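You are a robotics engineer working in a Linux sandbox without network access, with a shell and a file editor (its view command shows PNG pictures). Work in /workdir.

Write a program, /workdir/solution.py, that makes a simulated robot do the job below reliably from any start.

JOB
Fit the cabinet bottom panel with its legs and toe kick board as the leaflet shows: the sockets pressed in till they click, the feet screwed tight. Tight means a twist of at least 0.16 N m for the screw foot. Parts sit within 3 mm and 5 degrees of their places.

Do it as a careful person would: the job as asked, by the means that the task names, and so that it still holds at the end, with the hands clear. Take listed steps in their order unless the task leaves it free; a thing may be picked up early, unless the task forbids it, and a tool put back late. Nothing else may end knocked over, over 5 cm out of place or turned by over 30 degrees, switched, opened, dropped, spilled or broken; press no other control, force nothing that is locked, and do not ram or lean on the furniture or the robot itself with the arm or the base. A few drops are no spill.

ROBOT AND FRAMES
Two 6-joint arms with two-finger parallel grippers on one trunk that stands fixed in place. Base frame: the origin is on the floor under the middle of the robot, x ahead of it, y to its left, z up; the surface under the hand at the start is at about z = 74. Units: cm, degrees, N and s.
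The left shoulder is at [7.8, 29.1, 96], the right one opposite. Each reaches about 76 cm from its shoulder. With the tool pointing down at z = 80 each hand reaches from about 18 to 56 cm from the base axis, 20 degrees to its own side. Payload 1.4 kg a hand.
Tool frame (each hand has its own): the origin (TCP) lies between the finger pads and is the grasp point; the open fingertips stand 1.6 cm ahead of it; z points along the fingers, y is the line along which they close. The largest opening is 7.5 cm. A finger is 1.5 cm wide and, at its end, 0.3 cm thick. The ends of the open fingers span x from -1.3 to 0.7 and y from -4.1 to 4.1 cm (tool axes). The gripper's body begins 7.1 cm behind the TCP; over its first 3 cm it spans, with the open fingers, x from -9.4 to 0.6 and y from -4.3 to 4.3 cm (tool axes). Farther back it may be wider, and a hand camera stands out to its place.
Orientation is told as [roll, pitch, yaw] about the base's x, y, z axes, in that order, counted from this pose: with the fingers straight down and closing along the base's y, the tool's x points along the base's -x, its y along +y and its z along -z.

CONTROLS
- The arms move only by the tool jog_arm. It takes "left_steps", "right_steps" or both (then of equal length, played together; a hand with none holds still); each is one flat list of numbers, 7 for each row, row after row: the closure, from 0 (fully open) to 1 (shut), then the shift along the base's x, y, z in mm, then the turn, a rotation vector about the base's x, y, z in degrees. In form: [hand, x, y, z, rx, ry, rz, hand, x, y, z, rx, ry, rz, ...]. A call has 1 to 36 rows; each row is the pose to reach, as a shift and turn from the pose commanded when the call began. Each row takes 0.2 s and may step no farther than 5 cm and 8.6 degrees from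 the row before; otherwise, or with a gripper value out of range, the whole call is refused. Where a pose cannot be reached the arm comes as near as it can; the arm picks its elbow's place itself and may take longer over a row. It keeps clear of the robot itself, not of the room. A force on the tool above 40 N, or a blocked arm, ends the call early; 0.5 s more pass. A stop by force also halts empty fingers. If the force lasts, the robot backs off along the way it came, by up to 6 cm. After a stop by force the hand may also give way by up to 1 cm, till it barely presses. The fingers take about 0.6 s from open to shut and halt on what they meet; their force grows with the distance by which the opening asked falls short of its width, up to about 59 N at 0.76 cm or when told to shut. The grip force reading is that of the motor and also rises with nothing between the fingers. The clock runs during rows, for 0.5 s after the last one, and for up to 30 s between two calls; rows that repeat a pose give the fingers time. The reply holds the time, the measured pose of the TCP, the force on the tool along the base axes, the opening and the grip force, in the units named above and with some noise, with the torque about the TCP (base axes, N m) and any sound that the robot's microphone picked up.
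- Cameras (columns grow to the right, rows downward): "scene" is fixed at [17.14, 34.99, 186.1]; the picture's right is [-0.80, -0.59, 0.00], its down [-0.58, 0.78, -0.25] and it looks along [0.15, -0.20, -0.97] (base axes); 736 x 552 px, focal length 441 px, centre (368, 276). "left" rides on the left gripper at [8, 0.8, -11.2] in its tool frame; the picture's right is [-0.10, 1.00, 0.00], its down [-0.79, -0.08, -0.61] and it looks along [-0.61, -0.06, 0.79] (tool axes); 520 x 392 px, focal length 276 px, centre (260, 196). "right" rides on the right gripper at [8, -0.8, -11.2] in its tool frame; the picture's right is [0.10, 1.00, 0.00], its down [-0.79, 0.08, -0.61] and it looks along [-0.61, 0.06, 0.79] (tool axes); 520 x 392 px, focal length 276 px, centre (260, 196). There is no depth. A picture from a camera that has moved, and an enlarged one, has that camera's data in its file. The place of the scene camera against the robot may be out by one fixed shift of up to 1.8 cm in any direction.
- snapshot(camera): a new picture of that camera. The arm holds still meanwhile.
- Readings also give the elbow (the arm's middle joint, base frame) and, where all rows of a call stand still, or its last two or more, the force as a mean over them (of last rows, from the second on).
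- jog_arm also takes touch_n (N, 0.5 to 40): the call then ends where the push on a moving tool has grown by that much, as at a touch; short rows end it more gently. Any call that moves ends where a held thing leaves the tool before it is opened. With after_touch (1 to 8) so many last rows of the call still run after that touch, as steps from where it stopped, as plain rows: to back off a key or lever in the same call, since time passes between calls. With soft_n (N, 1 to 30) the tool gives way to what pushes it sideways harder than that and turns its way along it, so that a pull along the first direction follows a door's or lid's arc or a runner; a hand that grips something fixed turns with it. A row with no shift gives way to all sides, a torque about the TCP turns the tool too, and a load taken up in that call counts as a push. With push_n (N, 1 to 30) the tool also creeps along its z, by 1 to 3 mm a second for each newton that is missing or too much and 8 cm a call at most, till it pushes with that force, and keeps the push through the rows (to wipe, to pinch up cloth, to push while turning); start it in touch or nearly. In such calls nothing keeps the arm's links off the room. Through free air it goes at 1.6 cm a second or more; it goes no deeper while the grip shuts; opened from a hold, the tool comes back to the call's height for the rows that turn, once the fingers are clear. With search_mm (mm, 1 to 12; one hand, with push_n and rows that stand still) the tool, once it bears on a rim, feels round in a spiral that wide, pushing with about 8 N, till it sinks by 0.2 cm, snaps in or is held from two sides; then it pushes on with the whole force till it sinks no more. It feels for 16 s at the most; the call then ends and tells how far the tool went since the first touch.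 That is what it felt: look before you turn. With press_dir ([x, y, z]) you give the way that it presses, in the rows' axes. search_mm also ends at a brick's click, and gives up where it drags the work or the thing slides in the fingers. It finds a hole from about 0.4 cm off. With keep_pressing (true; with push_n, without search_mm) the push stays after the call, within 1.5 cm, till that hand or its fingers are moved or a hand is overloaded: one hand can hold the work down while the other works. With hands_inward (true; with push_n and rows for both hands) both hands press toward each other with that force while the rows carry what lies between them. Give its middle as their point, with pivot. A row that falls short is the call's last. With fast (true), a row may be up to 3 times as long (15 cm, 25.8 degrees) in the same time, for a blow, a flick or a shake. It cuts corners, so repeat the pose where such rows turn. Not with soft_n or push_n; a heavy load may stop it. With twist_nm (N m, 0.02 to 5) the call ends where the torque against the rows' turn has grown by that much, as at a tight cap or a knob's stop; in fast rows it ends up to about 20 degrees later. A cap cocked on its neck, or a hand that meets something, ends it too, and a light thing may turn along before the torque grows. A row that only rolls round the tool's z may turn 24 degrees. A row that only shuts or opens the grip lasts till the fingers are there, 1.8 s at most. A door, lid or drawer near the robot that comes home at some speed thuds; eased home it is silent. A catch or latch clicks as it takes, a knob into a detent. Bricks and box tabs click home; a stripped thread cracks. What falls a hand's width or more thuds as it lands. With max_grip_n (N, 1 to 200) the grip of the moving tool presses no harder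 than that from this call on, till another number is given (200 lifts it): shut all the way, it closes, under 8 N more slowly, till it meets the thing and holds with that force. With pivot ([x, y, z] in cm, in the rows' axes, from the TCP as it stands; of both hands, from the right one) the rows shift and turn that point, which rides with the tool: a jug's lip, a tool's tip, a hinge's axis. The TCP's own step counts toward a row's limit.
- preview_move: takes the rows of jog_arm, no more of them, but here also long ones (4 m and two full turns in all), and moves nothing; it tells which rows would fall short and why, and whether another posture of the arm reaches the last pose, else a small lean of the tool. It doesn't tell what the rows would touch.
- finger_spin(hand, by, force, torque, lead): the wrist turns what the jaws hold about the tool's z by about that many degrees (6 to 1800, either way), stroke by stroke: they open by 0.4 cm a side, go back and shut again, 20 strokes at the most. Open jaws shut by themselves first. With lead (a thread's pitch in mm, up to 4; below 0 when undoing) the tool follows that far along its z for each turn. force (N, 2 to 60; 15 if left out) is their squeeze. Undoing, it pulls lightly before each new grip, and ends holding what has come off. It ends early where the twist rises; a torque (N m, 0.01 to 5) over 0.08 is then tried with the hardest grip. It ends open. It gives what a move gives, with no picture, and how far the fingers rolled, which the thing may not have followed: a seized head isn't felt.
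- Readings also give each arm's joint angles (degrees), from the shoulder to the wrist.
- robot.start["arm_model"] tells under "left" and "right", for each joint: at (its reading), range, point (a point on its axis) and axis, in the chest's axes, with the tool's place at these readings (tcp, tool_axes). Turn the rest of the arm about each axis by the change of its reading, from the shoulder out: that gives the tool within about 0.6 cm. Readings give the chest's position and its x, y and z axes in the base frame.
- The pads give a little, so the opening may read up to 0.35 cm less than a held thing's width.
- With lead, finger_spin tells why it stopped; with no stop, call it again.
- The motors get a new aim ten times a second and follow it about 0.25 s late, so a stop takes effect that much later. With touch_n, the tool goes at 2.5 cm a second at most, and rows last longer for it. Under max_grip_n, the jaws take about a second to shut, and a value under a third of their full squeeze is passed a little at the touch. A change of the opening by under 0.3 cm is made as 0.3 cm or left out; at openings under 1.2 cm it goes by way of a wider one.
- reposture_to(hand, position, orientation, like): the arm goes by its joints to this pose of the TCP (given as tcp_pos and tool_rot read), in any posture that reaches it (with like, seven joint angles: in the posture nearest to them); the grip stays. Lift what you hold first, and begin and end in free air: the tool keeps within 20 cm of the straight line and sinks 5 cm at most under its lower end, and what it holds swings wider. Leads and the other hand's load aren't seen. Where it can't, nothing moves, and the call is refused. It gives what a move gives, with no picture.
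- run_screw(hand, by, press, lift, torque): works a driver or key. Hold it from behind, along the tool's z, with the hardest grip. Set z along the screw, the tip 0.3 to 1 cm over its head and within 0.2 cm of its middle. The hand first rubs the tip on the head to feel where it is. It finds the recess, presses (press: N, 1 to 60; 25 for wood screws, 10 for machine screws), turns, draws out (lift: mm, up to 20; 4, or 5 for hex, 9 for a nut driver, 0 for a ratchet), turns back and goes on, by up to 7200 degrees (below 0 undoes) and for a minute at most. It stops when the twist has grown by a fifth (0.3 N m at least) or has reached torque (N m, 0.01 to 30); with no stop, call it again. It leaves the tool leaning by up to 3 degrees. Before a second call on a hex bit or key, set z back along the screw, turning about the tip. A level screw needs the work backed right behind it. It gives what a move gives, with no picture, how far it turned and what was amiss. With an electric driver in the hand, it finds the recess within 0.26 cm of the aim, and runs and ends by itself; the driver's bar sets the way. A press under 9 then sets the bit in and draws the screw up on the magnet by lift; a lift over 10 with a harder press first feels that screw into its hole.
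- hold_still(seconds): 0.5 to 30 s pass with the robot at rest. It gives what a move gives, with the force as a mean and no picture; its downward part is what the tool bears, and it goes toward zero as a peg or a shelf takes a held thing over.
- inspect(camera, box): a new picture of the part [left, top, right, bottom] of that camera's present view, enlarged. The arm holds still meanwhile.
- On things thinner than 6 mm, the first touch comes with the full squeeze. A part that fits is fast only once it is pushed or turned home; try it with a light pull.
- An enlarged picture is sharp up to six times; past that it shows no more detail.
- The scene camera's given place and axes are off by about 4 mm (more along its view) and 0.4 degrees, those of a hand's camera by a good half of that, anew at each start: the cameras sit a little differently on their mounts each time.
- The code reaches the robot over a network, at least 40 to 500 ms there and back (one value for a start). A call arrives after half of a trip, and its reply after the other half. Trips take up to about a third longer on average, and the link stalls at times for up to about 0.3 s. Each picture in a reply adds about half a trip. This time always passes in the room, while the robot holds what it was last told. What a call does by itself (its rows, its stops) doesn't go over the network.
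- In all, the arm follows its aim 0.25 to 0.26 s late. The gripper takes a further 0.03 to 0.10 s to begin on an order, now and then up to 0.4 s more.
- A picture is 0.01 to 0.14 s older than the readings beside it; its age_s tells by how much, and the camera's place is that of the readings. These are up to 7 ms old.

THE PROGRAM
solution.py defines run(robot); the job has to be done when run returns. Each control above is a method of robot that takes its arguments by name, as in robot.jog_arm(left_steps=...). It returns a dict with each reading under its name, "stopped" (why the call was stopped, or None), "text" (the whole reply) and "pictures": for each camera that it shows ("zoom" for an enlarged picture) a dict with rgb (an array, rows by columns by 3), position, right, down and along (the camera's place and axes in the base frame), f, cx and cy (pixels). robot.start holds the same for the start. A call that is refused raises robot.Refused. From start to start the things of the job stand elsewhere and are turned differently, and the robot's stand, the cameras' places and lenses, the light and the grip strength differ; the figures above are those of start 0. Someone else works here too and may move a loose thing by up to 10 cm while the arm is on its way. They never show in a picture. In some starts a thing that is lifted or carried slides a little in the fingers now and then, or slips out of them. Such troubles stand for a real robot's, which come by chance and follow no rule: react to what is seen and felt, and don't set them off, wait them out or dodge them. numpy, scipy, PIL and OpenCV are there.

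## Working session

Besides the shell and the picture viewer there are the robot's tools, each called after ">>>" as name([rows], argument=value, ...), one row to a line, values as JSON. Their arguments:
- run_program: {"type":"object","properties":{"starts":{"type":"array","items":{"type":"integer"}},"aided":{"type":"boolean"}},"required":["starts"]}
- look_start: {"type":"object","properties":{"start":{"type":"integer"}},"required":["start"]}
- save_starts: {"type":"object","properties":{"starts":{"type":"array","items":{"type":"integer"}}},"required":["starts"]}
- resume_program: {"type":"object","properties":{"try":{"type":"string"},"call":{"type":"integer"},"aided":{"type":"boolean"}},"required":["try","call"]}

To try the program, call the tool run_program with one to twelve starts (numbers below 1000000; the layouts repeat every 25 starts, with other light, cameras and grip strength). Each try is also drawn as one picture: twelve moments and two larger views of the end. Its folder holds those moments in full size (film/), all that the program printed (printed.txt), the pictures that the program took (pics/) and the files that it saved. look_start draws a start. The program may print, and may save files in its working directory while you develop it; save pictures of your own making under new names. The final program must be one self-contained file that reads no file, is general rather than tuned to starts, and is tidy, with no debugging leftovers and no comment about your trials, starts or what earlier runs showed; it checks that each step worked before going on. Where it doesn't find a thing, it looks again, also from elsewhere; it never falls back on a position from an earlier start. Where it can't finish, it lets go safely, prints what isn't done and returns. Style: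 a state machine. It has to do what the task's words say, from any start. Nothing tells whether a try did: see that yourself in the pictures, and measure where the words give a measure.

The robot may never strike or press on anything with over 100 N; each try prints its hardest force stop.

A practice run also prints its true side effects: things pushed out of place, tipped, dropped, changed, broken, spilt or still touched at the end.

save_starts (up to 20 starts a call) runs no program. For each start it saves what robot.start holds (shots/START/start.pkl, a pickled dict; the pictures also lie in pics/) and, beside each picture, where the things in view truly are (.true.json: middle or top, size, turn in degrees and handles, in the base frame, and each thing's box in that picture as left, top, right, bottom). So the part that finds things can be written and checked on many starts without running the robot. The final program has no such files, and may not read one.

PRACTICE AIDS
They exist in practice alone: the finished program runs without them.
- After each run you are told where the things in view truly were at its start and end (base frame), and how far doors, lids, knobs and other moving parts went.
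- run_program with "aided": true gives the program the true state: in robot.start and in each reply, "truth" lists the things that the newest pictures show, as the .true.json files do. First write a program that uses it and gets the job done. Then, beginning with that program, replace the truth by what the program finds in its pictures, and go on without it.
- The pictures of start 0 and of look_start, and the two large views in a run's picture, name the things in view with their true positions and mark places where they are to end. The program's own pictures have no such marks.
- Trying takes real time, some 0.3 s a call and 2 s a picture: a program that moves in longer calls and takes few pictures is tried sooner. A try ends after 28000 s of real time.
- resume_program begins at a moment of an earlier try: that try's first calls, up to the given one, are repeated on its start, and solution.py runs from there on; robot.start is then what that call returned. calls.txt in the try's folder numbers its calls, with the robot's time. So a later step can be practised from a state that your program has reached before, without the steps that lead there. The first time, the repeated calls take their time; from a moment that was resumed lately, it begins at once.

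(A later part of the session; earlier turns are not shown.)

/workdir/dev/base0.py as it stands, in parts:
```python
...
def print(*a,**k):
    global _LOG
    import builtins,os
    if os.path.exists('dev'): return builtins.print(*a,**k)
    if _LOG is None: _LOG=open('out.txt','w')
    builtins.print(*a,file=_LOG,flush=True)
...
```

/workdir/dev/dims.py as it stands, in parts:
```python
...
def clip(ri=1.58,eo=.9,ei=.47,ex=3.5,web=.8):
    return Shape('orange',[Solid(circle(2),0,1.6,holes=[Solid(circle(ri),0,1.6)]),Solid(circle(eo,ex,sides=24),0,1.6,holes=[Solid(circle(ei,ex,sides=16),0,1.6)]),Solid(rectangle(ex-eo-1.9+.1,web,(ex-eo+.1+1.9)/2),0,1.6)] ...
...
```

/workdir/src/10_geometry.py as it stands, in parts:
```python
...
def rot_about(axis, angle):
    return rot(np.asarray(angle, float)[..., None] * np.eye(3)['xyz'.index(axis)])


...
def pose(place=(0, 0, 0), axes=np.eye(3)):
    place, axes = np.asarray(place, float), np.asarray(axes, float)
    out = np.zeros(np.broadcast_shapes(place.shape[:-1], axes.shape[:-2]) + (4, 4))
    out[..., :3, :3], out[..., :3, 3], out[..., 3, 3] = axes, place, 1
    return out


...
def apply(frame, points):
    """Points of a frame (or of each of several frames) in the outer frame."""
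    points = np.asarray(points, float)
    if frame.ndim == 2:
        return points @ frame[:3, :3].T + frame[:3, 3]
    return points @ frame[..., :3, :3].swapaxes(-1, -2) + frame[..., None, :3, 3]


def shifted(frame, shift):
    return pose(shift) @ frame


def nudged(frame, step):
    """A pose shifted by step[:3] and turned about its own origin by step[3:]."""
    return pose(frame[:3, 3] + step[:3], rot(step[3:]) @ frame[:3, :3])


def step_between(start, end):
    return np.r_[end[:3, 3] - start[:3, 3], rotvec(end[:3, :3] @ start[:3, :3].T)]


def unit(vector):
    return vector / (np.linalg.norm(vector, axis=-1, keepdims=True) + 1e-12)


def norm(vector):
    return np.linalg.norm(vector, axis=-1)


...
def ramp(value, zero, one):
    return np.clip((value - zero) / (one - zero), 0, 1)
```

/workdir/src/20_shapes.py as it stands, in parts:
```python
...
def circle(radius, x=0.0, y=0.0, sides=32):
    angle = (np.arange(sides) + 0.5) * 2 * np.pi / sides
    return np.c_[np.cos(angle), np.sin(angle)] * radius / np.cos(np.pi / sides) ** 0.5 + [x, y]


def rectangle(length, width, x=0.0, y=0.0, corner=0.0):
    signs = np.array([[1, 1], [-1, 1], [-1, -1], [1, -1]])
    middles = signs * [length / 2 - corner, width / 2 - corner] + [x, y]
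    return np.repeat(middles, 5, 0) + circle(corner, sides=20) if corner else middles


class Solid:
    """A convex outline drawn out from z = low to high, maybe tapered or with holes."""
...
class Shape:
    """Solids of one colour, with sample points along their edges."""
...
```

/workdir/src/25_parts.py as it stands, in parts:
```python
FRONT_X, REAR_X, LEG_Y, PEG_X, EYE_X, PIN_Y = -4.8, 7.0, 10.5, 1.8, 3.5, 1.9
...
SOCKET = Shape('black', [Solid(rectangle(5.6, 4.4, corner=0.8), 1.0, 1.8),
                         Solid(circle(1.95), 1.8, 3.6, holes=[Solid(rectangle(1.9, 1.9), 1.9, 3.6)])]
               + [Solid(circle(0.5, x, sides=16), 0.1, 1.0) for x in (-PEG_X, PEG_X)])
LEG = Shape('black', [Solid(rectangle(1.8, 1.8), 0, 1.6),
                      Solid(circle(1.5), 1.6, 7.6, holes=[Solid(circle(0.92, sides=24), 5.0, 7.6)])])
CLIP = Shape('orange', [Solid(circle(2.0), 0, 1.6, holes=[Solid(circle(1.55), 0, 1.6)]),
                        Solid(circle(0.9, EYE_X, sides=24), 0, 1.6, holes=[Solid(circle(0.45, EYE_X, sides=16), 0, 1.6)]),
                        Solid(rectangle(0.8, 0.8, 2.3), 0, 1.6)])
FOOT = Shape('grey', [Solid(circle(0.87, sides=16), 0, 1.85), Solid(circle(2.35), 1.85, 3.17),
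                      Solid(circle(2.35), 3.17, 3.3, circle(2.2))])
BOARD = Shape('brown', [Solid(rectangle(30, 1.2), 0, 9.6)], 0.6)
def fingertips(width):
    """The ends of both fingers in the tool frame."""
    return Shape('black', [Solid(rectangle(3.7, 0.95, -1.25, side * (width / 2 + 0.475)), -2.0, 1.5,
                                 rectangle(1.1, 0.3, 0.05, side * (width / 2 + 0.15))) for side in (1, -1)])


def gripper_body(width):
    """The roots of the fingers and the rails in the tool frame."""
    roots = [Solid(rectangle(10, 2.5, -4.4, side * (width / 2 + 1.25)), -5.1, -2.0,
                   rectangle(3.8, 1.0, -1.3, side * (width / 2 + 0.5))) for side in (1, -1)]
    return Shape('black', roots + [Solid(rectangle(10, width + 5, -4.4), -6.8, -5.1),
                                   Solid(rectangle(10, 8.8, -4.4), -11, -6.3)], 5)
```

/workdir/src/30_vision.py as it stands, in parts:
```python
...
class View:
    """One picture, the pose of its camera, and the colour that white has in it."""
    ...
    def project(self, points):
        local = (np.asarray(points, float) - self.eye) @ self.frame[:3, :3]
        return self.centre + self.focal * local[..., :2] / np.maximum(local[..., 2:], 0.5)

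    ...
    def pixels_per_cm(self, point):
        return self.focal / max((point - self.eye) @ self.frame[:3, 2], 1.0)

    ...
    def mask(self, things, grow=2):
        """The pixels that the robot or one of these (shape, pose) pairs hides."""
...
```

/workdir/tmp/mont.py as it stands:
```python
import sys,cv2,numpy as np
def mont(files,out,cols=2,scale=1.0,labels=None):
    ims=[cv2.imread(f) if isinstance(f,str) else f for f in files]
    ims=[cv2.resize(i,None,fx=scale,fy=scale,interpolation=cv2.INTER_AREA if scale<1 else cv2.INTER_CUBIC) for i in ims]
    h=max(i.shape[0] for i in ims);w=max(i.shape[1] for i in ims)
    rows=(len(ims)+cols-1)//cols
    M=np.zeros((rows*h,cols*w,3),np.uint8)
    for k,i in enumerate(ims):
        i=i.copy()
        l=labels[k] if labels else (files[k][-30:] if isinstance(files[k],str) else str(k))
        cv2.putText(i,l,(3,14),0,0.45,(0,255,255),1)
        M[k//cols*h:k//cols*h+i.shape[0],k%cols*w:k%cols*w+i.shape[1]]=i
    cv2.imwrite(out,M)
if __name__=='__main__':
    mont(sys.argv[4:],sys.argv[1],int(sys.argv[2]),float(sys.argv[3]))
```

View /workdir/tmp/m1.png

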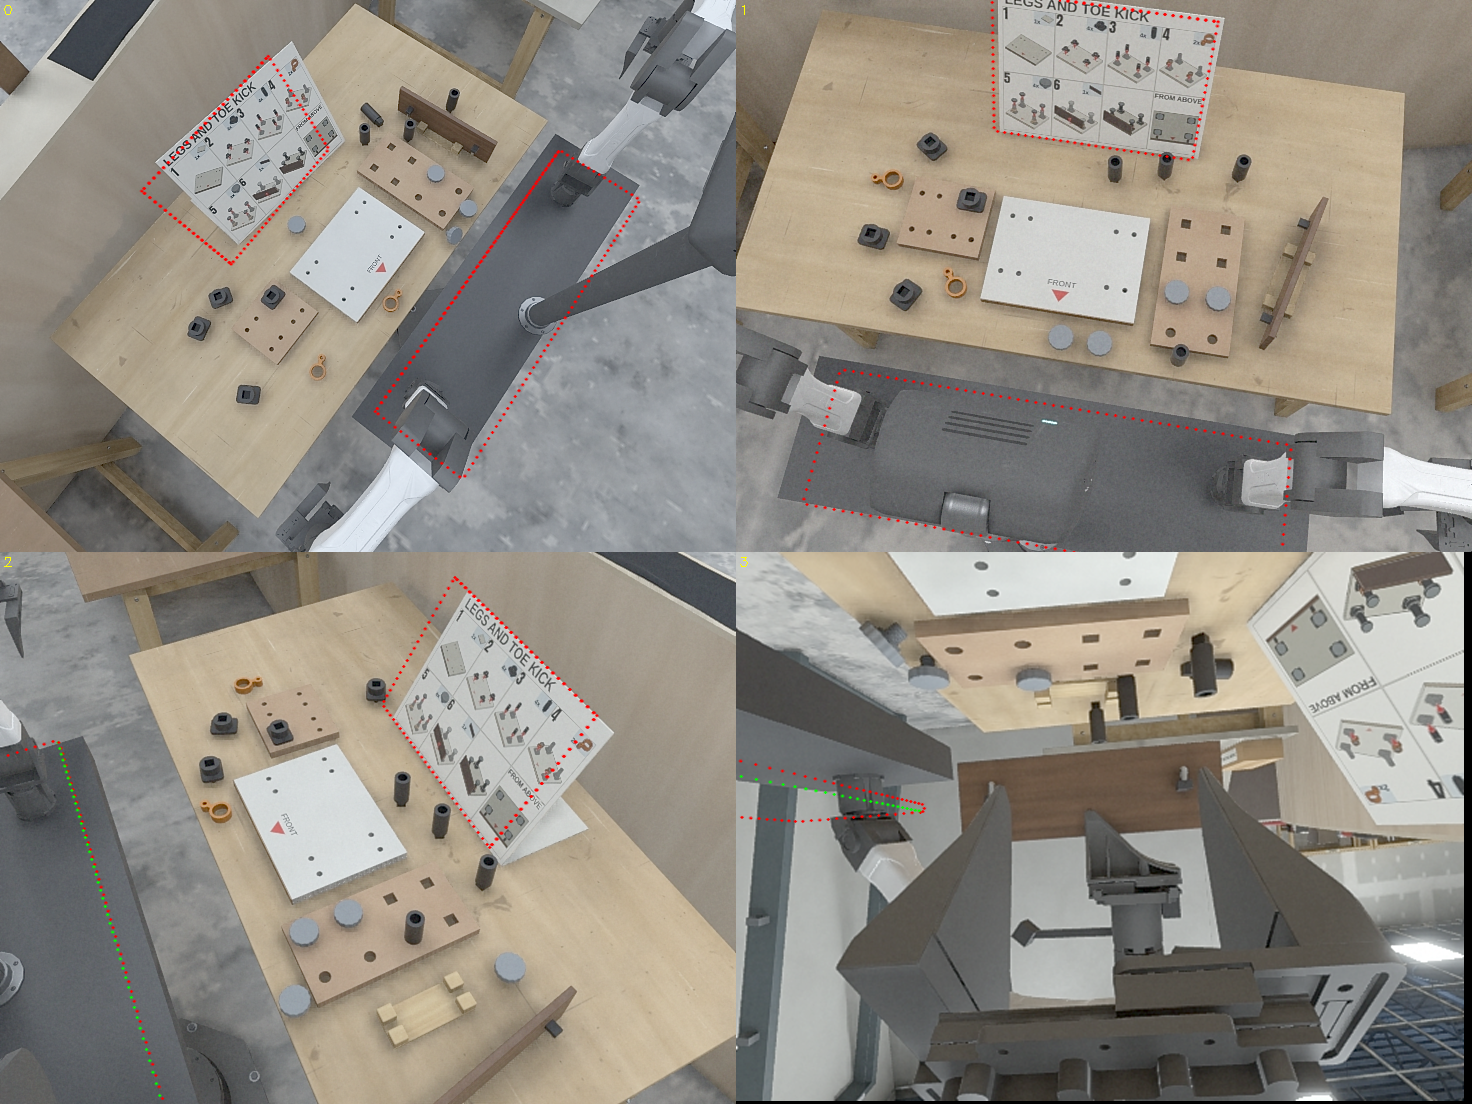

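```bash
cd /workdir && python - <<'EOF'
exec(open('dev/lib.py').read())
V={s:View(load(sorted(glob.glob(f'runs/006_start{s}/pics/*_scene.png'))[1])) for s in(0,1,6)}
obs=[(0,(352,412),(1,1)),(0,(556,133),(1,-1)),(0,(640,185),(0,-1)),(0,(443,488),(0,1)),(1,(84,356),(1,1)),(1,(43,497),(0,1)),(6,(83,185),(1,1))]
f=lambda x:np.concatenate([V[s].project([x[k[0]],k[1]*x[2],x[3]])-uv for s,uv,k in obs])
o=least_squares(f,[-8,16,42,89]);print(o.x,o.fun)
v=View(load(glob.glob('runs/008_start0/pics/107_*.png')[0]))
for uv in [(215,196),(216,227),(0,90),(0,190)]:
    d=v.frame[:3,:3]@np.r_[(np.array(uv)/1.4-v.centre)/v.focal,1]; print(v.eye+d*(o.x[1]-v.eye[0])/d[0])
print(v.eye+0)
EOF
cat > src/40_arm.py <<'EOF'


# ---------------------------------------------------------------- the arms

FINGERS_DOWN = np.diag([-1.0, 1.0, -1.0])
JOINT_LOW = np.array([-148, -88, 18, -88, 2, -118.0])
JOINT_HIGH = np.array([173, 118, 175, 88, 178, 118.0])
JOINT_POINTS = np.array([[0, 0, 0], [2, 0, 0], [2, 0, 26.4], [26.5, 0, 32.4], [26.5, 0, 25], [26.5, 0, 25]])
STIFFNESS = np.radians([80, 80, 80, 10, 10, 10])        # N m per degree
DEAD_BAND = 0.28                                        # degrees that friction holds a joint off its aim
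FULL_OPENING = 7.5
# What the readings miss: joint offsets, give of the links (degrees per N m), place of the base, camera mount.
ERROR_MEAN = np.r_[np.zeros(6), 0.07, 0.07, 0.07, 0.55, 0.7, 0.6, np.zeros(12)]
ERROR_SPREAD = np.r_[[2.0] * 6, 0.01, 0.1, 0.1, 0.3, 0.3, 0.01, [1.5] * 3, 0.2, 0.2, 0.6, [0.04] * 3, [0.25] * 3]


class Setback(Exception):
    """A step did not go as planned."""


def tool_axes(heading, tilt=0):
    """Fingers down, then swung out by tilt toward the heading."""
    return rot_about('z', heading) @ rot_about('y', -np.asarray(tilt)) @ FINGERS_DOWN


def shoulder(side):
    return np.array([6.0, 30.0 * side, 96.0])


def joints_for(side, tools):
    """The six joint angles that bring the tool to each pose; out of reach the elbow is straight."""
    wrist = (tools @ [-4.4, 0, -16.63, 1])[..., :3] - shoulder(side)
    ahead, fingers = unit(wrist * [1, 1, 0]), tools[..., :3, 2]
    across = np.cross(UP, ahead)
    pitch = np.arctan2((fingers * ahead).sum(-1), fingers[..., 2]) % (2 * np.pi)
    out, up = (wrist * ahead).sum(-1) - 2 - 7.4 * np.sin(pitch), wrist[..., 2] - 7.4 * np.cos(pitch)
    upper, fore, reach = 26.4, np.hypot(24.5, 6), np.hypot(out, up)
    raised = np.arccos(np.clip((upper ** 2 + reach ** 2 - fore ** 2) / (2 * upper * reach), -1, 1))
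    bent = np.arccos(np.clip((upper ** 2 + fore ** 2 - reach ** 2) / (2 * upper * fore), -1, 1))
    lift, elbow = np.pi / 2 - np.arctan2(up, out) - raised, np.pi - bent + np.arctan2(6, 24.5)
    hinge = np.cross(np.sin(pitch)[..., None] * ahead + np.cos(pitch)[..., None] * UP, across)
    back = -tools[..., :3, 0]
    roll = np.arctan2(-(np.cross(hinge, back) * fingers).sum(-1), (hinge * back).sum(-1))
    swing = np.arcsin(np.clip((fingers * across).sum(-1), -1, 1))
    return np.degrees(np.stack([-side * np.arctan2(wrist[..., 1], wrist[..., 0]), lift, elbow,
                                pitch - lift - elbow, np.pi / 2 + side * swing, side * roll], -1))


def joint_margin(joints):
    return np.minimum(joints - JOINT_LOW, JOINT_HIGH - joints).min(-1)


def linkage(side, joints):
    """The tool's pose, and a point and the direction of each joint's axis."""
    axes = np.array([[0, 0, -side], [0, 1, 0], [0, 1, 0], [0, 1, 0], [side, 0, 0], [0, 0, side]], float)
    frame, points, directions = pose(shoulder(side)), [], []
    for point, axis, turned in zip(JOINT_POINTS, axes, rot(axes * (joints - [0, 0, 90, 90, 90, 0])[:, None])):
        points.append(apply(frame, point))
        directions.append(frame[:3, :3] @ axis)
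        frame = frame @ pose(point - turned @ point, turned)
    return frame @ pose([22.1, 0, 8.37], FINGERS_DOWN), np.array(points), np.array(directions)


def jacobian(side, joints, point):
    """Joint torques (N m) for each unit of force (N) at a point and of torque."""
    _, points, directions = linkage(side, joints)
    return np.c_[np.cross(directions, point - points) / 100, directions]


def weight_torques(side, joints):
    tool, points, directions = linkage(side, joints)
    links = [((points[1] + points[2]) / 2, 1.2, 1), ((points[2] + points[3]) / 2, 0.9, 2),
             (points[4], 0.4, 3), (apply(tool, [-4, 0, -10]), 0.7, 5)]
    return sum((np.cross(middle - points, -0.0981 * mass * UP) * directions).sum(1) * (np.arange(6) <= last)
               for middle, mass, last in links)


def true_tool(side, joints, errors, load=0.0):
    """Where the tool really is at these joint readings, while the joints bear down with load (N m)."""
    bent = joints + errors[:6] + errors[6:12] * (weight_torques(side, joints) - load)
    return nudged(np.eye(4), errors[12:18]) @ linkage(side, bent)[0]


class Arm:
    """One arm with its gripper and camera: knows its true pose and moves it."""

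    def __init__(self, robot, name):
        self.robot, self.name, self.side = robot, name, 1 if name == 'left' else -1
        self.errors, self.mount, self.white = ERROR_MEAN.copy(), np.eye(4), None
        self.closure, self.bias, self.parked, self.heard = 0.0, np.zeros(6), False, ''
        self.take(robot.start)
        self.aim = self.joints

    def take(self, reply):
        axes = Rotation.from_euler('xyz', reply[self.name + '_tool_rot'], degrees=True).as_matrix() @ FINGERS_DOWN
        self.reading = pose(reply[self.name + '_tcp_pos'], axes)
        self.joints = joints_for(self.side, self.reading)
        self.width = reply[self.name + '_grip_width']
        self.heard += reply['text'].lower()
        if reply.get('stopped'):
            wrench = np.r_[reply[self.name + '_contact_force'], reply[self.name + '_wrist_torque']]
            self.aim = self.joints - jacobian(self.side, self.joints, self.reading[:3, 3]) @ wrench / STIFFNESS

    @property
    def load(self):
        """The torques with which the joints press on something, beyond their friction."""
        lag = self.aim - self.joints
        return STIFFNESS * (lag - np.clip(lag, -DEAD_BAND, DEAD_BAND))

    @property
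    def tool(self):
        return true_tool(self.side, self.joints, self.errors, self.load)

    def pressing(self):
        """The force with which the tool presses down, reckoned from shoulder and elbow."""
        slopes = jacobian(self.side, self.joints, self.reading[:3, 3])
        return -np.linalg.lstsq(slopes[:, :3], self.load, rcond=None)[0][2]

    def joints_at(self, tool):
        """The joint readings at which the tool really has this pose."""
        joints = joints_for(self.side, inv(nudged(np.eye(4), self.errors[12:18])) @ tool)
        return joints - self.errors[:6] - self.errors[6:12] * weight_torques(self.side, joints)

    def aim_for(self, tool, force=(0, 0, 0), point=None):
        """The joint aims at which the tool has this pose while it presses with a force at a point."""
        joints = self.joints_at(tool)
        torques = jacobian(self.side, joints + self.errors[:6], tool[:3, 3] if point is None else point)[:, :3] @ force
        return joints + torques * (1 / STIFFNESS + self.errors[6:12])

    def play(self, aims, **options):
        """Runs through joint aims, a row each; returns why it was stopped, if it was."""
        self.parked = False
        poses = [linkage(self.side, aim)[0] for aim in [self.aim, *aims]]
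        done = 0
        while done < len(aims):
            rows = [np.zeros(6)]
            for tool in poses[done + 1:done + 37]:
                row = step_between(poses[done], tool)
                if len(rows) > 1 and (norm(row[3:]) > 170 or norm(row[3:] - rows[-1][3:]) > 8.5):
                    break
                rows.append(row)
            steps = [float(x) for row in rows[1:] for x in (self.closure, *10 * row[:3], *row[3:])]
            reply = self.robot.jog_arm(**{self.name + '_steps': steps}, **options)
            done += len(rows) - 1
            self.aim = aims[done - 1]
            self.take(reply)
            if reply['stopped']:
                return reply['stopped']
        return None

    def paced(self, path, speed=4.0, turning=7.0):
        """Rows along a path of joint aims from the present one, eased at both ends."""
        path = np.array([self.aim, *path])
        fine = np.concatenate([np.linspace(a, b, int(abs(b - a).max() / 4) + 2)[1:] for a, b in zip(path, path[1:])])
        fine = np.r_[path[:1], fine]
        poses = [linkage(self.side, joints)[0] for joints in fine]
        steps = np.array([step_between(a, b) for a, b in zip(poses, poses[1:])])
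        length = np.r_[0, np.cumsum(np.maximum(norm(steps[:, :3]) / speed, norm(steps[:, 3:]) / turning) + 1e-6)]
        count = int(np.ceil(length[-1] + 0.9))
        strides = np.minimum(1, 0.55 * np.minimum(np.arange(count) + 1, count - np.arange(count)))
        marks = np.cumsum(strides) / strides.sum() * length[-1]
        return list(np.stack([np.interp(marks, length, column) for column in fine.T], -1))

    def follow(self, path, speed=4.0):
        """Moves through free air along joint readings, the last of them landed with friction allowed for."""
        before = path[-2] if len(path) > 1 else self.joints
        last = path[-1] + self.bias + DEAD_BAND * np.clip((path[-1] - before) / 0.05, -1, 1)
        stopped = self.play(self.paced([*path[:-1], last], speed))
        if stopped:
            raise Setback(f'the {self.name} arm was stopped: {stopped}')

    def line(self, *tools, speed=2.0):
        """Moves the tool along straight lines."""
        path = []
        for start, end in zip([self.tool, *tools], tools):
            step = step_between(start, end)
            count = int(max(norm(step[:3]) / 2, norm(step[3:]) / 10)) + 1
            path += [self.joints_at(nudged(start, step * (k + 1) / count)) for k in range(count)]
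        self.follow(path, speed)

    def settle(self, tool, within=0.08, point=(0, 0, 0)):
        """Corrects the last move till a point that rides with the tool is within that distance of its aim."""
        wanted = self.joints_at(tool)
        for _ in range(4):
            if norm(apply(self.tool, point) - apply(tool, point)) < within:
                break
            self.follow([wanted])
            self.bias = np.clip(self.bias + 0.6 * (wanted - self.joints), -1.0, 1.0)

    def open_to(self, width):
        self.closure = float(np.clip(1 - width / FULL_OPENING, 0, 1))

    def work_fingers(self, width, **options):
        self.open_to(width)
        self.play([self.aim] * 2, **options)

    def park(self):
        """Swings out to the side, where the scene camera sees past the arm."""
        tool = pose([8, 55 * self.side, 100], tool_axes(85 * self.side))
        self.aim = joints_for(self.side, tool)
        self.take(self.robot.reposture_to(hand=self.name, position=[float(x) for x in tool[:3, 3]],
                                          orientation=[0, 0, 85 * self.side],
                                          like=[float(x) for x in np.insert(self.aim, 2, 0)]))
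        self.parked = True

    def view_of(self, picture):
        """A picture of the hand's camera with its true pose, and the gripper marked as hiding things."""
        tool = self.tool
        view = View(picture, self.white, tool @ nudged(np.eye(4), self.errors[18:]) @ self.mount @ inv(self.reading))
        grow = int(0.2 * view.pixels_per_cm(tool[:3, 3]))
        view.hidden = view.mask([(fingertips(self.width), tool)], grow // 2 + 1) | view.mask([(gripper_body(self.width), tool)], grow * 2)
        return view

    def look(self):
        return self.view_of(self.robot.snapshot(camera=self.name)['pictures'][self.name])
EOF
```

```text
[-8.24 16.16 42.84 85.74] [-1.9   8.65 -3.34  4.13 -1.88  4.55  0.43  5.7   5.58 -4.46  4.69 -2.28 -5.07 -5.71]
[ 16.16 -44.6   76.31]
[ 16.16 -44.01  82.58]
[16.16  2.14 79.86]
[16.16  2.49 87.66]
[41.62 31.68 97.29]
```

```bash
cd /workdir && cat >> src/25_parts.py <<'EOF'


SOCKET_HOLDER = Shape('pink', [Solid(rectangle(15, 16.5), 0, 1.8, holes=[
    Solid(circle(0.55, x, y + peg, 12), 0.8, 1.8) for x in (-4, 4) for y in (-4.25, 4.25) for peg in (-PEG_X, PEG_X)])], 0.6)
LEG_HOLDER = Shape('pink', [Solid(rectangle(29, 15), 0, 1.8, holes=[
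    Solid(outline, 0.2, 1.8) for y in (-4, 4) for outline in (
        circle(0.95, -11.7, y, 16), circle(0.95, -3.9, y, 16), rectangle(1.9, 1.9, 3.6, y), rectangle(1.9, 1.9, 10.6, y))])], 0.6)
BOARD_HOLDER = Shape('wood', [Solid(rectangle(14, 6), 0, 0.6)] + [
    Solid(rectangle(2.3, 2.3, x, y), 0.6, 2.4) for x in (-5.85, 5.85) for y in (-1.85, 1.85)], 0.6)
BRACKETS = Shape('black', [Solid(rectangle(1.5, 2.1, x, 1.65), 4.3, 5.4) for x in (-LEG_Y, LEG_Y)])
PINS = Shape('white', [Solid(circle(0.4, x, PIN_Y, 12), 2.8, 4.3) for x in (-LEG_Y, LEG_Y)])
SLAB = Shape('white', [Solid(rectangle(22.2, 30, -0.1), -1.8, 0)], 5)
LEAFLET = Shape('white', [Solid(rectangle(0.3, 42), 0, 29.7)], 1)
STAND = Shape('black', [Solid(rectangle(24.4, 86, 4), 80, 89.5), Solid(circle(4, -2, sides=8), 89.5, 190)]
              + [Solid(circle(5.5, 6, y, 8), 89.5, 100) for y in (-30, 30)], 20)

# A way to hold a part: the width between the pads, the headings that fit (None: any), where along its x,
# the point of the pads that lies on its axis, how high that is at the least, how low the fingertips may reach.
Hold = namedtuple('Hold', 'width headings along pad height floor cost')
# A kind of part: how many, how far over its seat it is lined up, the leans at which it can rest, its holds.
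Kind = namedtuple('Kind', 'name shape count rise leans holds')
TIP_PAD, MID_PAD = (-0.15, 0.9), (-0.5, 0.1)
SOCKETS = Kind('socket', SOCKET, 4, 1.8, [('x', 0), ('x', 30), ('x', 98), ('y', 115), ('x', 180)], [
    Hold(3.9, None, 0, TIP_PAD, 2.6, 2.0, 0), Hold(4.4, (0, 180), 0, TIP_PAD, 1.4, -9, 1.5)])
LEGS = Kind('leg', LEG, 4, 2.6, [('x', 0), ('x', 90), ('x', 180)], [
    Hold(3.0, None, 0, MID_PAD, 4.4, 0, 0), Hold(3.0, None, 0, MID_PAD, 6.0, 0, 0.4),
    Hold(3.0, None, 0, TIP_PAD, 4.2, 0, 0.6), Hold(3.0, None, 0, TIP_PAD, 6.2, 0, 0.9)])
CLIPS = Kind('clip', CLIP, 2, 7.0, [('x', 0), ('x', 90)], [Hold(4.0, None, 0, TIP_PAD, 0.8, 0.2, 0)])
FEET = Kind('foot', FOOT, 4, 2.8, [('x', 0), ('x', 52), ('x', 90), ('x', 180)], [
    Hold(4.7, None, 0, MID_PAD, 2.55, -9, 0), Hold(4.7, None, 0, TIP_PAD, 2.55, 1.8, 0.2)])
BOARDS = Kind('board', BOARD, 1, 4.0, [('x', 0)], [
    Hold(1.2, (0, 180), along, (-1.0, -1.0), 8.4, 0, abs(along) / 2) for along in (0, -2.5, 2.5)])
KINDS = [SOCKETS, LEGS, CLIPS, FEET, BOARDS]
EOF
cat > src/50_plan.py <<'EOF'


# ---------------------------------------------------------------- planning

Move = namedtuple('Move', 'arm grip width target final cost')
Obstacles = namedtuple('Obstacles', 'supports others')
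BACK_OFF = 6.0
FINGER_PLAY = 1.8
REGRIP_COST = 4.0


def hand_points(width):
    """Centres and radii of balls that cover the hand, in the tool frame."""
    balls = []
    for z, back, thick in [(1.5, -0.6, 0.3), (0.6, -1.3, 0.45), (-0.5, -2.1, 0.65), (-1.5, -2.9, 0.9),
                           (-2.6, -4.0, 1.3), (-3.6, -5.4, 1.8), (-4.6, -7.4, 2.2), (-5.6, -9.4, 2.5)]:
        for x, side, out in itertools.product(np.linspace(0.6, back, int((0.6 - back) / 1.4) + 2), (1, -1), (0, thick)):
            balls.append([x, side * (width / 2 + out), z, 0.4 * (z < -3)])
    balls += [[x, y, -7.6, 1.5] for x in np.linspace(-8.4, -0.4, 5) for y in np.linspace(-3.4, 3.4, 4)]
    balls += [[-4.4, 0, z, 3.6] for z in (-11, -14, -17)] + [[-8.5, 0, -9.8, 2], [8.4, 0, -12.1, 2.6]]
    balls += [[x, 0, -12.1, 1.2] for x in (0, 1.7, 3.4, 5.1)]
    balls = np.array(balls)
    return balls[:, :3], balls[:, 3]


def arm_points(side, joints):
    """Centres and radii of balls that cover the wrist and forearm."""
    swing, lift = np.radians(-side * joints[..., :1]), np.radians(joints[..., 1:2])
    fore = lift + np.radians(joints[..., 2:3])
    pitch = fore + np.radians(joints[..., 3:4])
    ahead = np.concatenate([np.cos(swing), np.sin(swing), 0 * swing], -1)

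    def way(angle):
        return np.sin(angle) * ahead + np.cos(angle) * UP

    elbow = shoulder(side) + 2 * ahead + 26.4 * way(lift)
    bend = elbow + 24.5 * way(fore) + 6 * way(fore - np.pi / 2)
    motor = bend + 7.4 * way(pitch) + 6 * way(pitch - np.pi / 2)
    return np.stack([motor, bend, 0.75 * bend + 0.25 * elbow, (bend + elbow) / 2], -2), np.full(4, 4.8)


def clearance(points, radii, things, table=False):
    """The least gap, up to 3 cm, between each set of balls and the things."""
    flat, sizes = points.reshape(-1, 3), np.broadcast_to(radii, points.shape[:-1]).ravel()
    gaps = np.minimum(flat[:, 2] - TABLE_Z - sizes, 3.0) if table else np.full(len(flat), 3.0)
    low, high = (flat - sizes[:, None]).min(0) - 3, (flat + sizes[:, None]).max(0) + 3
    for shape, frame in things:
        corners = apply(frame, shape.corners)
        if (corners.min(0) < high).all() and (corners.max(0) > low).all():
            local = apply(inv(frame), flat)
            near = np.flatnonzero((abs(local - shape.middle) - shape.size / 2).max(1) - sizes < 3)
            for solid in shape.solids:
                gap = (local[near] @ solid.normals.T - solid.offsets).max(1) - sizes[near]
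                gaps[near] = np.minimum(gaps[near], gap)
    return gaps.reshape(points.shape[:-1]).min(-1)


def robot_points(side, tools, width):
    """The balls of hand and arm for each tool pose."""
    hand, hand_radii = hand_points(width)
    arm, arm_radii = arm_points(side, joints_for(side, tools))
    return np.concatenate([apply(tools, hand), arm], -2), np.r_[hand_radii, arm_radii]


def backed_off(tools, share=1.0):
    return pose(share * UP) @ tools @ pose([0, 0, -share * BACK_OFF])


def grips_of(kind, frame):
    """Tool poses in the part's frame, with the width and the cost of each."""
    level = np.degrees(np.arctan2(frame[2, 1], frame[2, 0]))
    tools, widths, costs = [], [], []
    for hold in kind.holds:
        headings = hold.headings or level + np.arange(0, 360, 15)
        axes = tool_axes(*(grid.ravel() for grid in np.meshgrid(headings, np.arange(-180, 180, 7.5))))
        pad = np.array([hold.pad[0], 0, hold.pad[1]])
        drop = -(axes[:, 2] @ (np.array([[0.6, 0, 1.6], [-0.6, 0, 1.5]]) - pad).T).min(1)
        height = np.maximum(hold.height, hold.floor + drop)
        tools.append(pose(height[:, None] * UP + [hold.along, 0, 0] - axes @ pad, axes))
        widths.append(np.full(len(axes), hold.width))
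        costs.append(np.full(len(axes), hold.cost))
    tools, widths, costs = map(np.concatenate, (tools, widths, costs))
    free = np.zeros(len(tools), bool)
    for width in set(widths):
        points = apply(tools[widths == width], hand_points(width + 0.3)[0])
        free[widths == width] = clearance(points, hand_points(width)[1], [(kind.shape, np.eye(4))]) > 0.05
    return tools[free], widths[free], costs[free]


def posture_costs(arm, tools, rise):
    """How awkward it is to work at each tool pose; infinite where the arm can't."""
    costs = np.full(tools.shape[:-2], np.inf)
    lowest = apply(tools, [[0, 2, 1.5], [0, -2, 1.5], [-9.4, 0, -4.7], [10, 0, -11]])[..., 2].min(-1)
    able = (tools[..., 2, 2] < -0.25) & (abs(tools[..., 2, 1]) < 0.65) & (lowest > TABLE_Z)
    tools = tools[able]
    margin = np.min([joint_margin(arm.joints_near(at)) for at in (tools, shifted(tools, rise * UP), backed_off(tools))], 0)
    tilt = np.degrees(np.arccos(-tools[:, 2, 2].clip(-1, 1)))
    outward = np.degrees(np.arcsin(-tools[:, 2, 0]))
    costs[able] = np.where(margin > 4, (tilt / 50) ** 2 + 3 * ramp(margin, 22, 4) ** 2 + 4 * tools[:, 2, 1] ** 2
                           + 0.5 * ramp(outward, 15, -15), np.inf)
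    return costs


def crowding_costs(arm, tools, widths, rise, obstacles):
    """What it costs to come so near to other things at each tool pose; infinite where the hand would hit them."""
    costs = np.zeros(len(tools))
    for width in set(widths):
        at = tools[widths == width]
        opened = np.stack([at, backed_off(at, 0.33), backed_off(at, 0.67), backed_off(at)], 1)
        shut = np.stack([at, shifted(at, 0.5 * rise * UP), shifted(at, rise * UP)], 1)
        (wide, radii), (narrow, _) = robot_points(arm.side, opened, width + FINGER_PLAY), robot_points(arm.side, shut, width)
        points = np.concatenate([wide, narrow], 1)
        under = clearance(points, radii, obstacles.supports, table=True).min(1)
        beside = clearance(points, radii, obstacles.others).min(1)
        costs[widths == width] = np.where((under > 0.05) & (beside > 0.15), 3 * ramp(beside, 1.6, 0.15) ** 2, np.inf)
    return costs


def choose_move(arms, kind, start, seats, stops, obstacles, held=None, shunned=()):
    """The next carry of a part: to one of its seats, or to a stop from which another grip gets it further.

    stops() gives poses at which it may be set down, and their costs.  held: the Move whose grip already holds it.
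    """
    grips, widths, grip_costs = grips_of(kind, start)
    if held:
        grips, widths, grip_costs = np.r_[grips, [held.grip]], np.r_[widths, held.width], np.r_[grip_costs, 0]
    owner = np.repeat(np.arange(len(arms)), len(grips))
    grips, widths, grip_costs = np.tile(grips, (len(arms), 1, 1)), np.tile(widths, len(arms)), np.tile(grip_costs, len(arms))

    def postures(frames, rise):
        return np.concatenate([posture_costs(arm, frames @ grips[owner == k, None], rise) for k, arm in enumerate(arms)])

    def with_crowding(costs, frame, rise, rows):
        for k, arm in enumerate(arms):
            mine = rows & (owner == k) & np.isfinite(costs)
            if mine.any():
                costs[mine] += crowding_costs(arm, frame @ grips[mine], widths[mine], rise, obstacles)
        return costs

    every = np.ones(len(grips), bool)
    if held:
        taking = np.full(len(grips), np.inf)
        taking[np.flatnonzero(owner == arms.index(held.arm))[-1]] = 0
    else:
        taking = with_crowding(postures(start[None], 3.0)[:, 0], start, 3.0, every) + grip_costs
        for tool in shunned:
            taking += 3 * (norm((start @ grips)[:, :3, :3] - tool[:3, :3]).sum(1) < 0.9)
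    seating = np.stack([with_crowding(1.5 * postures(seat[None], kind.rise)[:, 0], seat, kind.rise, every) for seat in seats], 1)
    finishing = seating.min(1) + grip_costs
    row = np.argmin(taking + finishing)
    best = Move(arms[owner[row]], grips[row], widths[row], seats[seating[row].argmin()], True, (taking + finishing)[row])
    if best.cost > REGRIP_COST + 2 and np.isfinite(taking).any() and np.isfinite(finishing).any():
        frames, stop_costs = stops()
        stopping = 0.5 * (postures(frames, 3.0) + grip_costs[:, None])
        unchecked = np.ones(len(frames), bool)
        while len(frames):
            rest, chain = finishing, []
            for _ in range(3):
                onward = stopping + rest[:, None]
                putting = stopping + onward.min(0) + stop_costs + REGRIP_COST
                rest = putting.min(1)
                chain.insert(0, (putting.argmin(1), onward.argmin(0)))
                if np.isfinite(taking + rest).any():
                    break
            row = first = np.argmin(taking + rest)
            if not (taking + rest)[first] < best.cost:
                break
            visited = []
            for put, take in chain:
                visited.append(put[row])
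                row = take[put[row]]
            if not unchecked[visited].any():
                return Move(arms[owner[first]], grips[first], widths[first], frames[visited[0]], False, (taking + rest)[first])
            for stop in {stop for stop in visited if unchecked[stop]}:
                useful = np.isfinite(taking) | np.isfinite(finishing) | (len(chain) > 1)
                stopping[:, stop] = np.where(useful, with_crowding(stopping[:, stop], frames[stop], 3.0, useful), np.inf)
                unchecked[stop] = False
    return best if np.isfinite(best.cost) else None


def route(arm, tool, obstacles, load=None):
    """Joint readings that take the tool to a pose over whatever is in the way; load: points that ride with it."""
    start, end = arm.joints, arm.joints_at(tool)
    share = np.linspace(0, 1, 25)[:, None]
    width, best = max(arm.width, FULL_OPENING * (1 - arm.closure)), None
    for lift, fold, wait in [(0, 0, 0), (5, 0, 0), (9, 0, 0.1), (14, 0, 0.15), (16, 12, 0.15), (22, 5, 0.2), (30, 25, 0.2), (35, 10, 0.25)]:
        onward = ramp(share, wait, 1 - wait)
        bump = np.sin(np.pi / 2 * ramp(np.minimum(share, 1 - share), 0, 0.3))
        path = np.clip(start + onward * (end - start) + bump * [0, -lift, fold, lift - fold, 0, 0], JOINT_LOW - 2, JOINT_HIGH)
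        tools = np.array([true_tool(arm.side, joints, arm.errors) for joints in path])
        points, radii = robot_points(arm.side, tools, width)
        if load is not None:
            points, radii = np.concatenate([points, apply(tools, load)], 1), np.r_[radii, np.zeros(len(load))]
        gaps = clearance(points, radii, obstacles.supports + obstacles.others, table=True)
        travelled = np.minimum(norm(points - points[0]).max(1), norm(points - points[-1]).max(1))
        wanted = np.minimum(2.5, np.minimum(gaps[0], gaps[-1]) - 0.1 + 0.25 * travelled)
        short = np.maximum(wanted - gaps, 0).max()
        if best is None or short < best[0] - 0.1:
            best = short, path
        if short < 0.1:
            break
    return list(best[1][1:-1]) + [end]
EOF
python - <<'EOF'
import re
s=open('/workdir/src/40_arm.py').read()
s=s.replace('''    def joints_at(self, tool):
        """The joint readings at which the tool really has this pose."""
        joints = joints_for(self.side, inv(nudged(np.eye(4), self.errors[12:18])) @ tool)
        return joints - self.errors[:6] - self.errors[6:12] * weight_torques(self.side, joints)
''','''    def joints_near(self, tools):
        """The joint readings for tool poses, but for the give of the links."""
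        return joints_for(self.side, inv(nudged(np.eye(4), self.errors[12:18])) @ tools) - self.errors[:6]

    def joints_at(self, tool):
        """The joint readings at which the tool really has this pose."""
        joints = self.joints_near(tool)
        return joints - self.errors[6:12] * weight_torques(self.side, joints)
''')
open('/workdir/src/40_arm.py','w').write(s)
EOF
```

```text
(no output)
```

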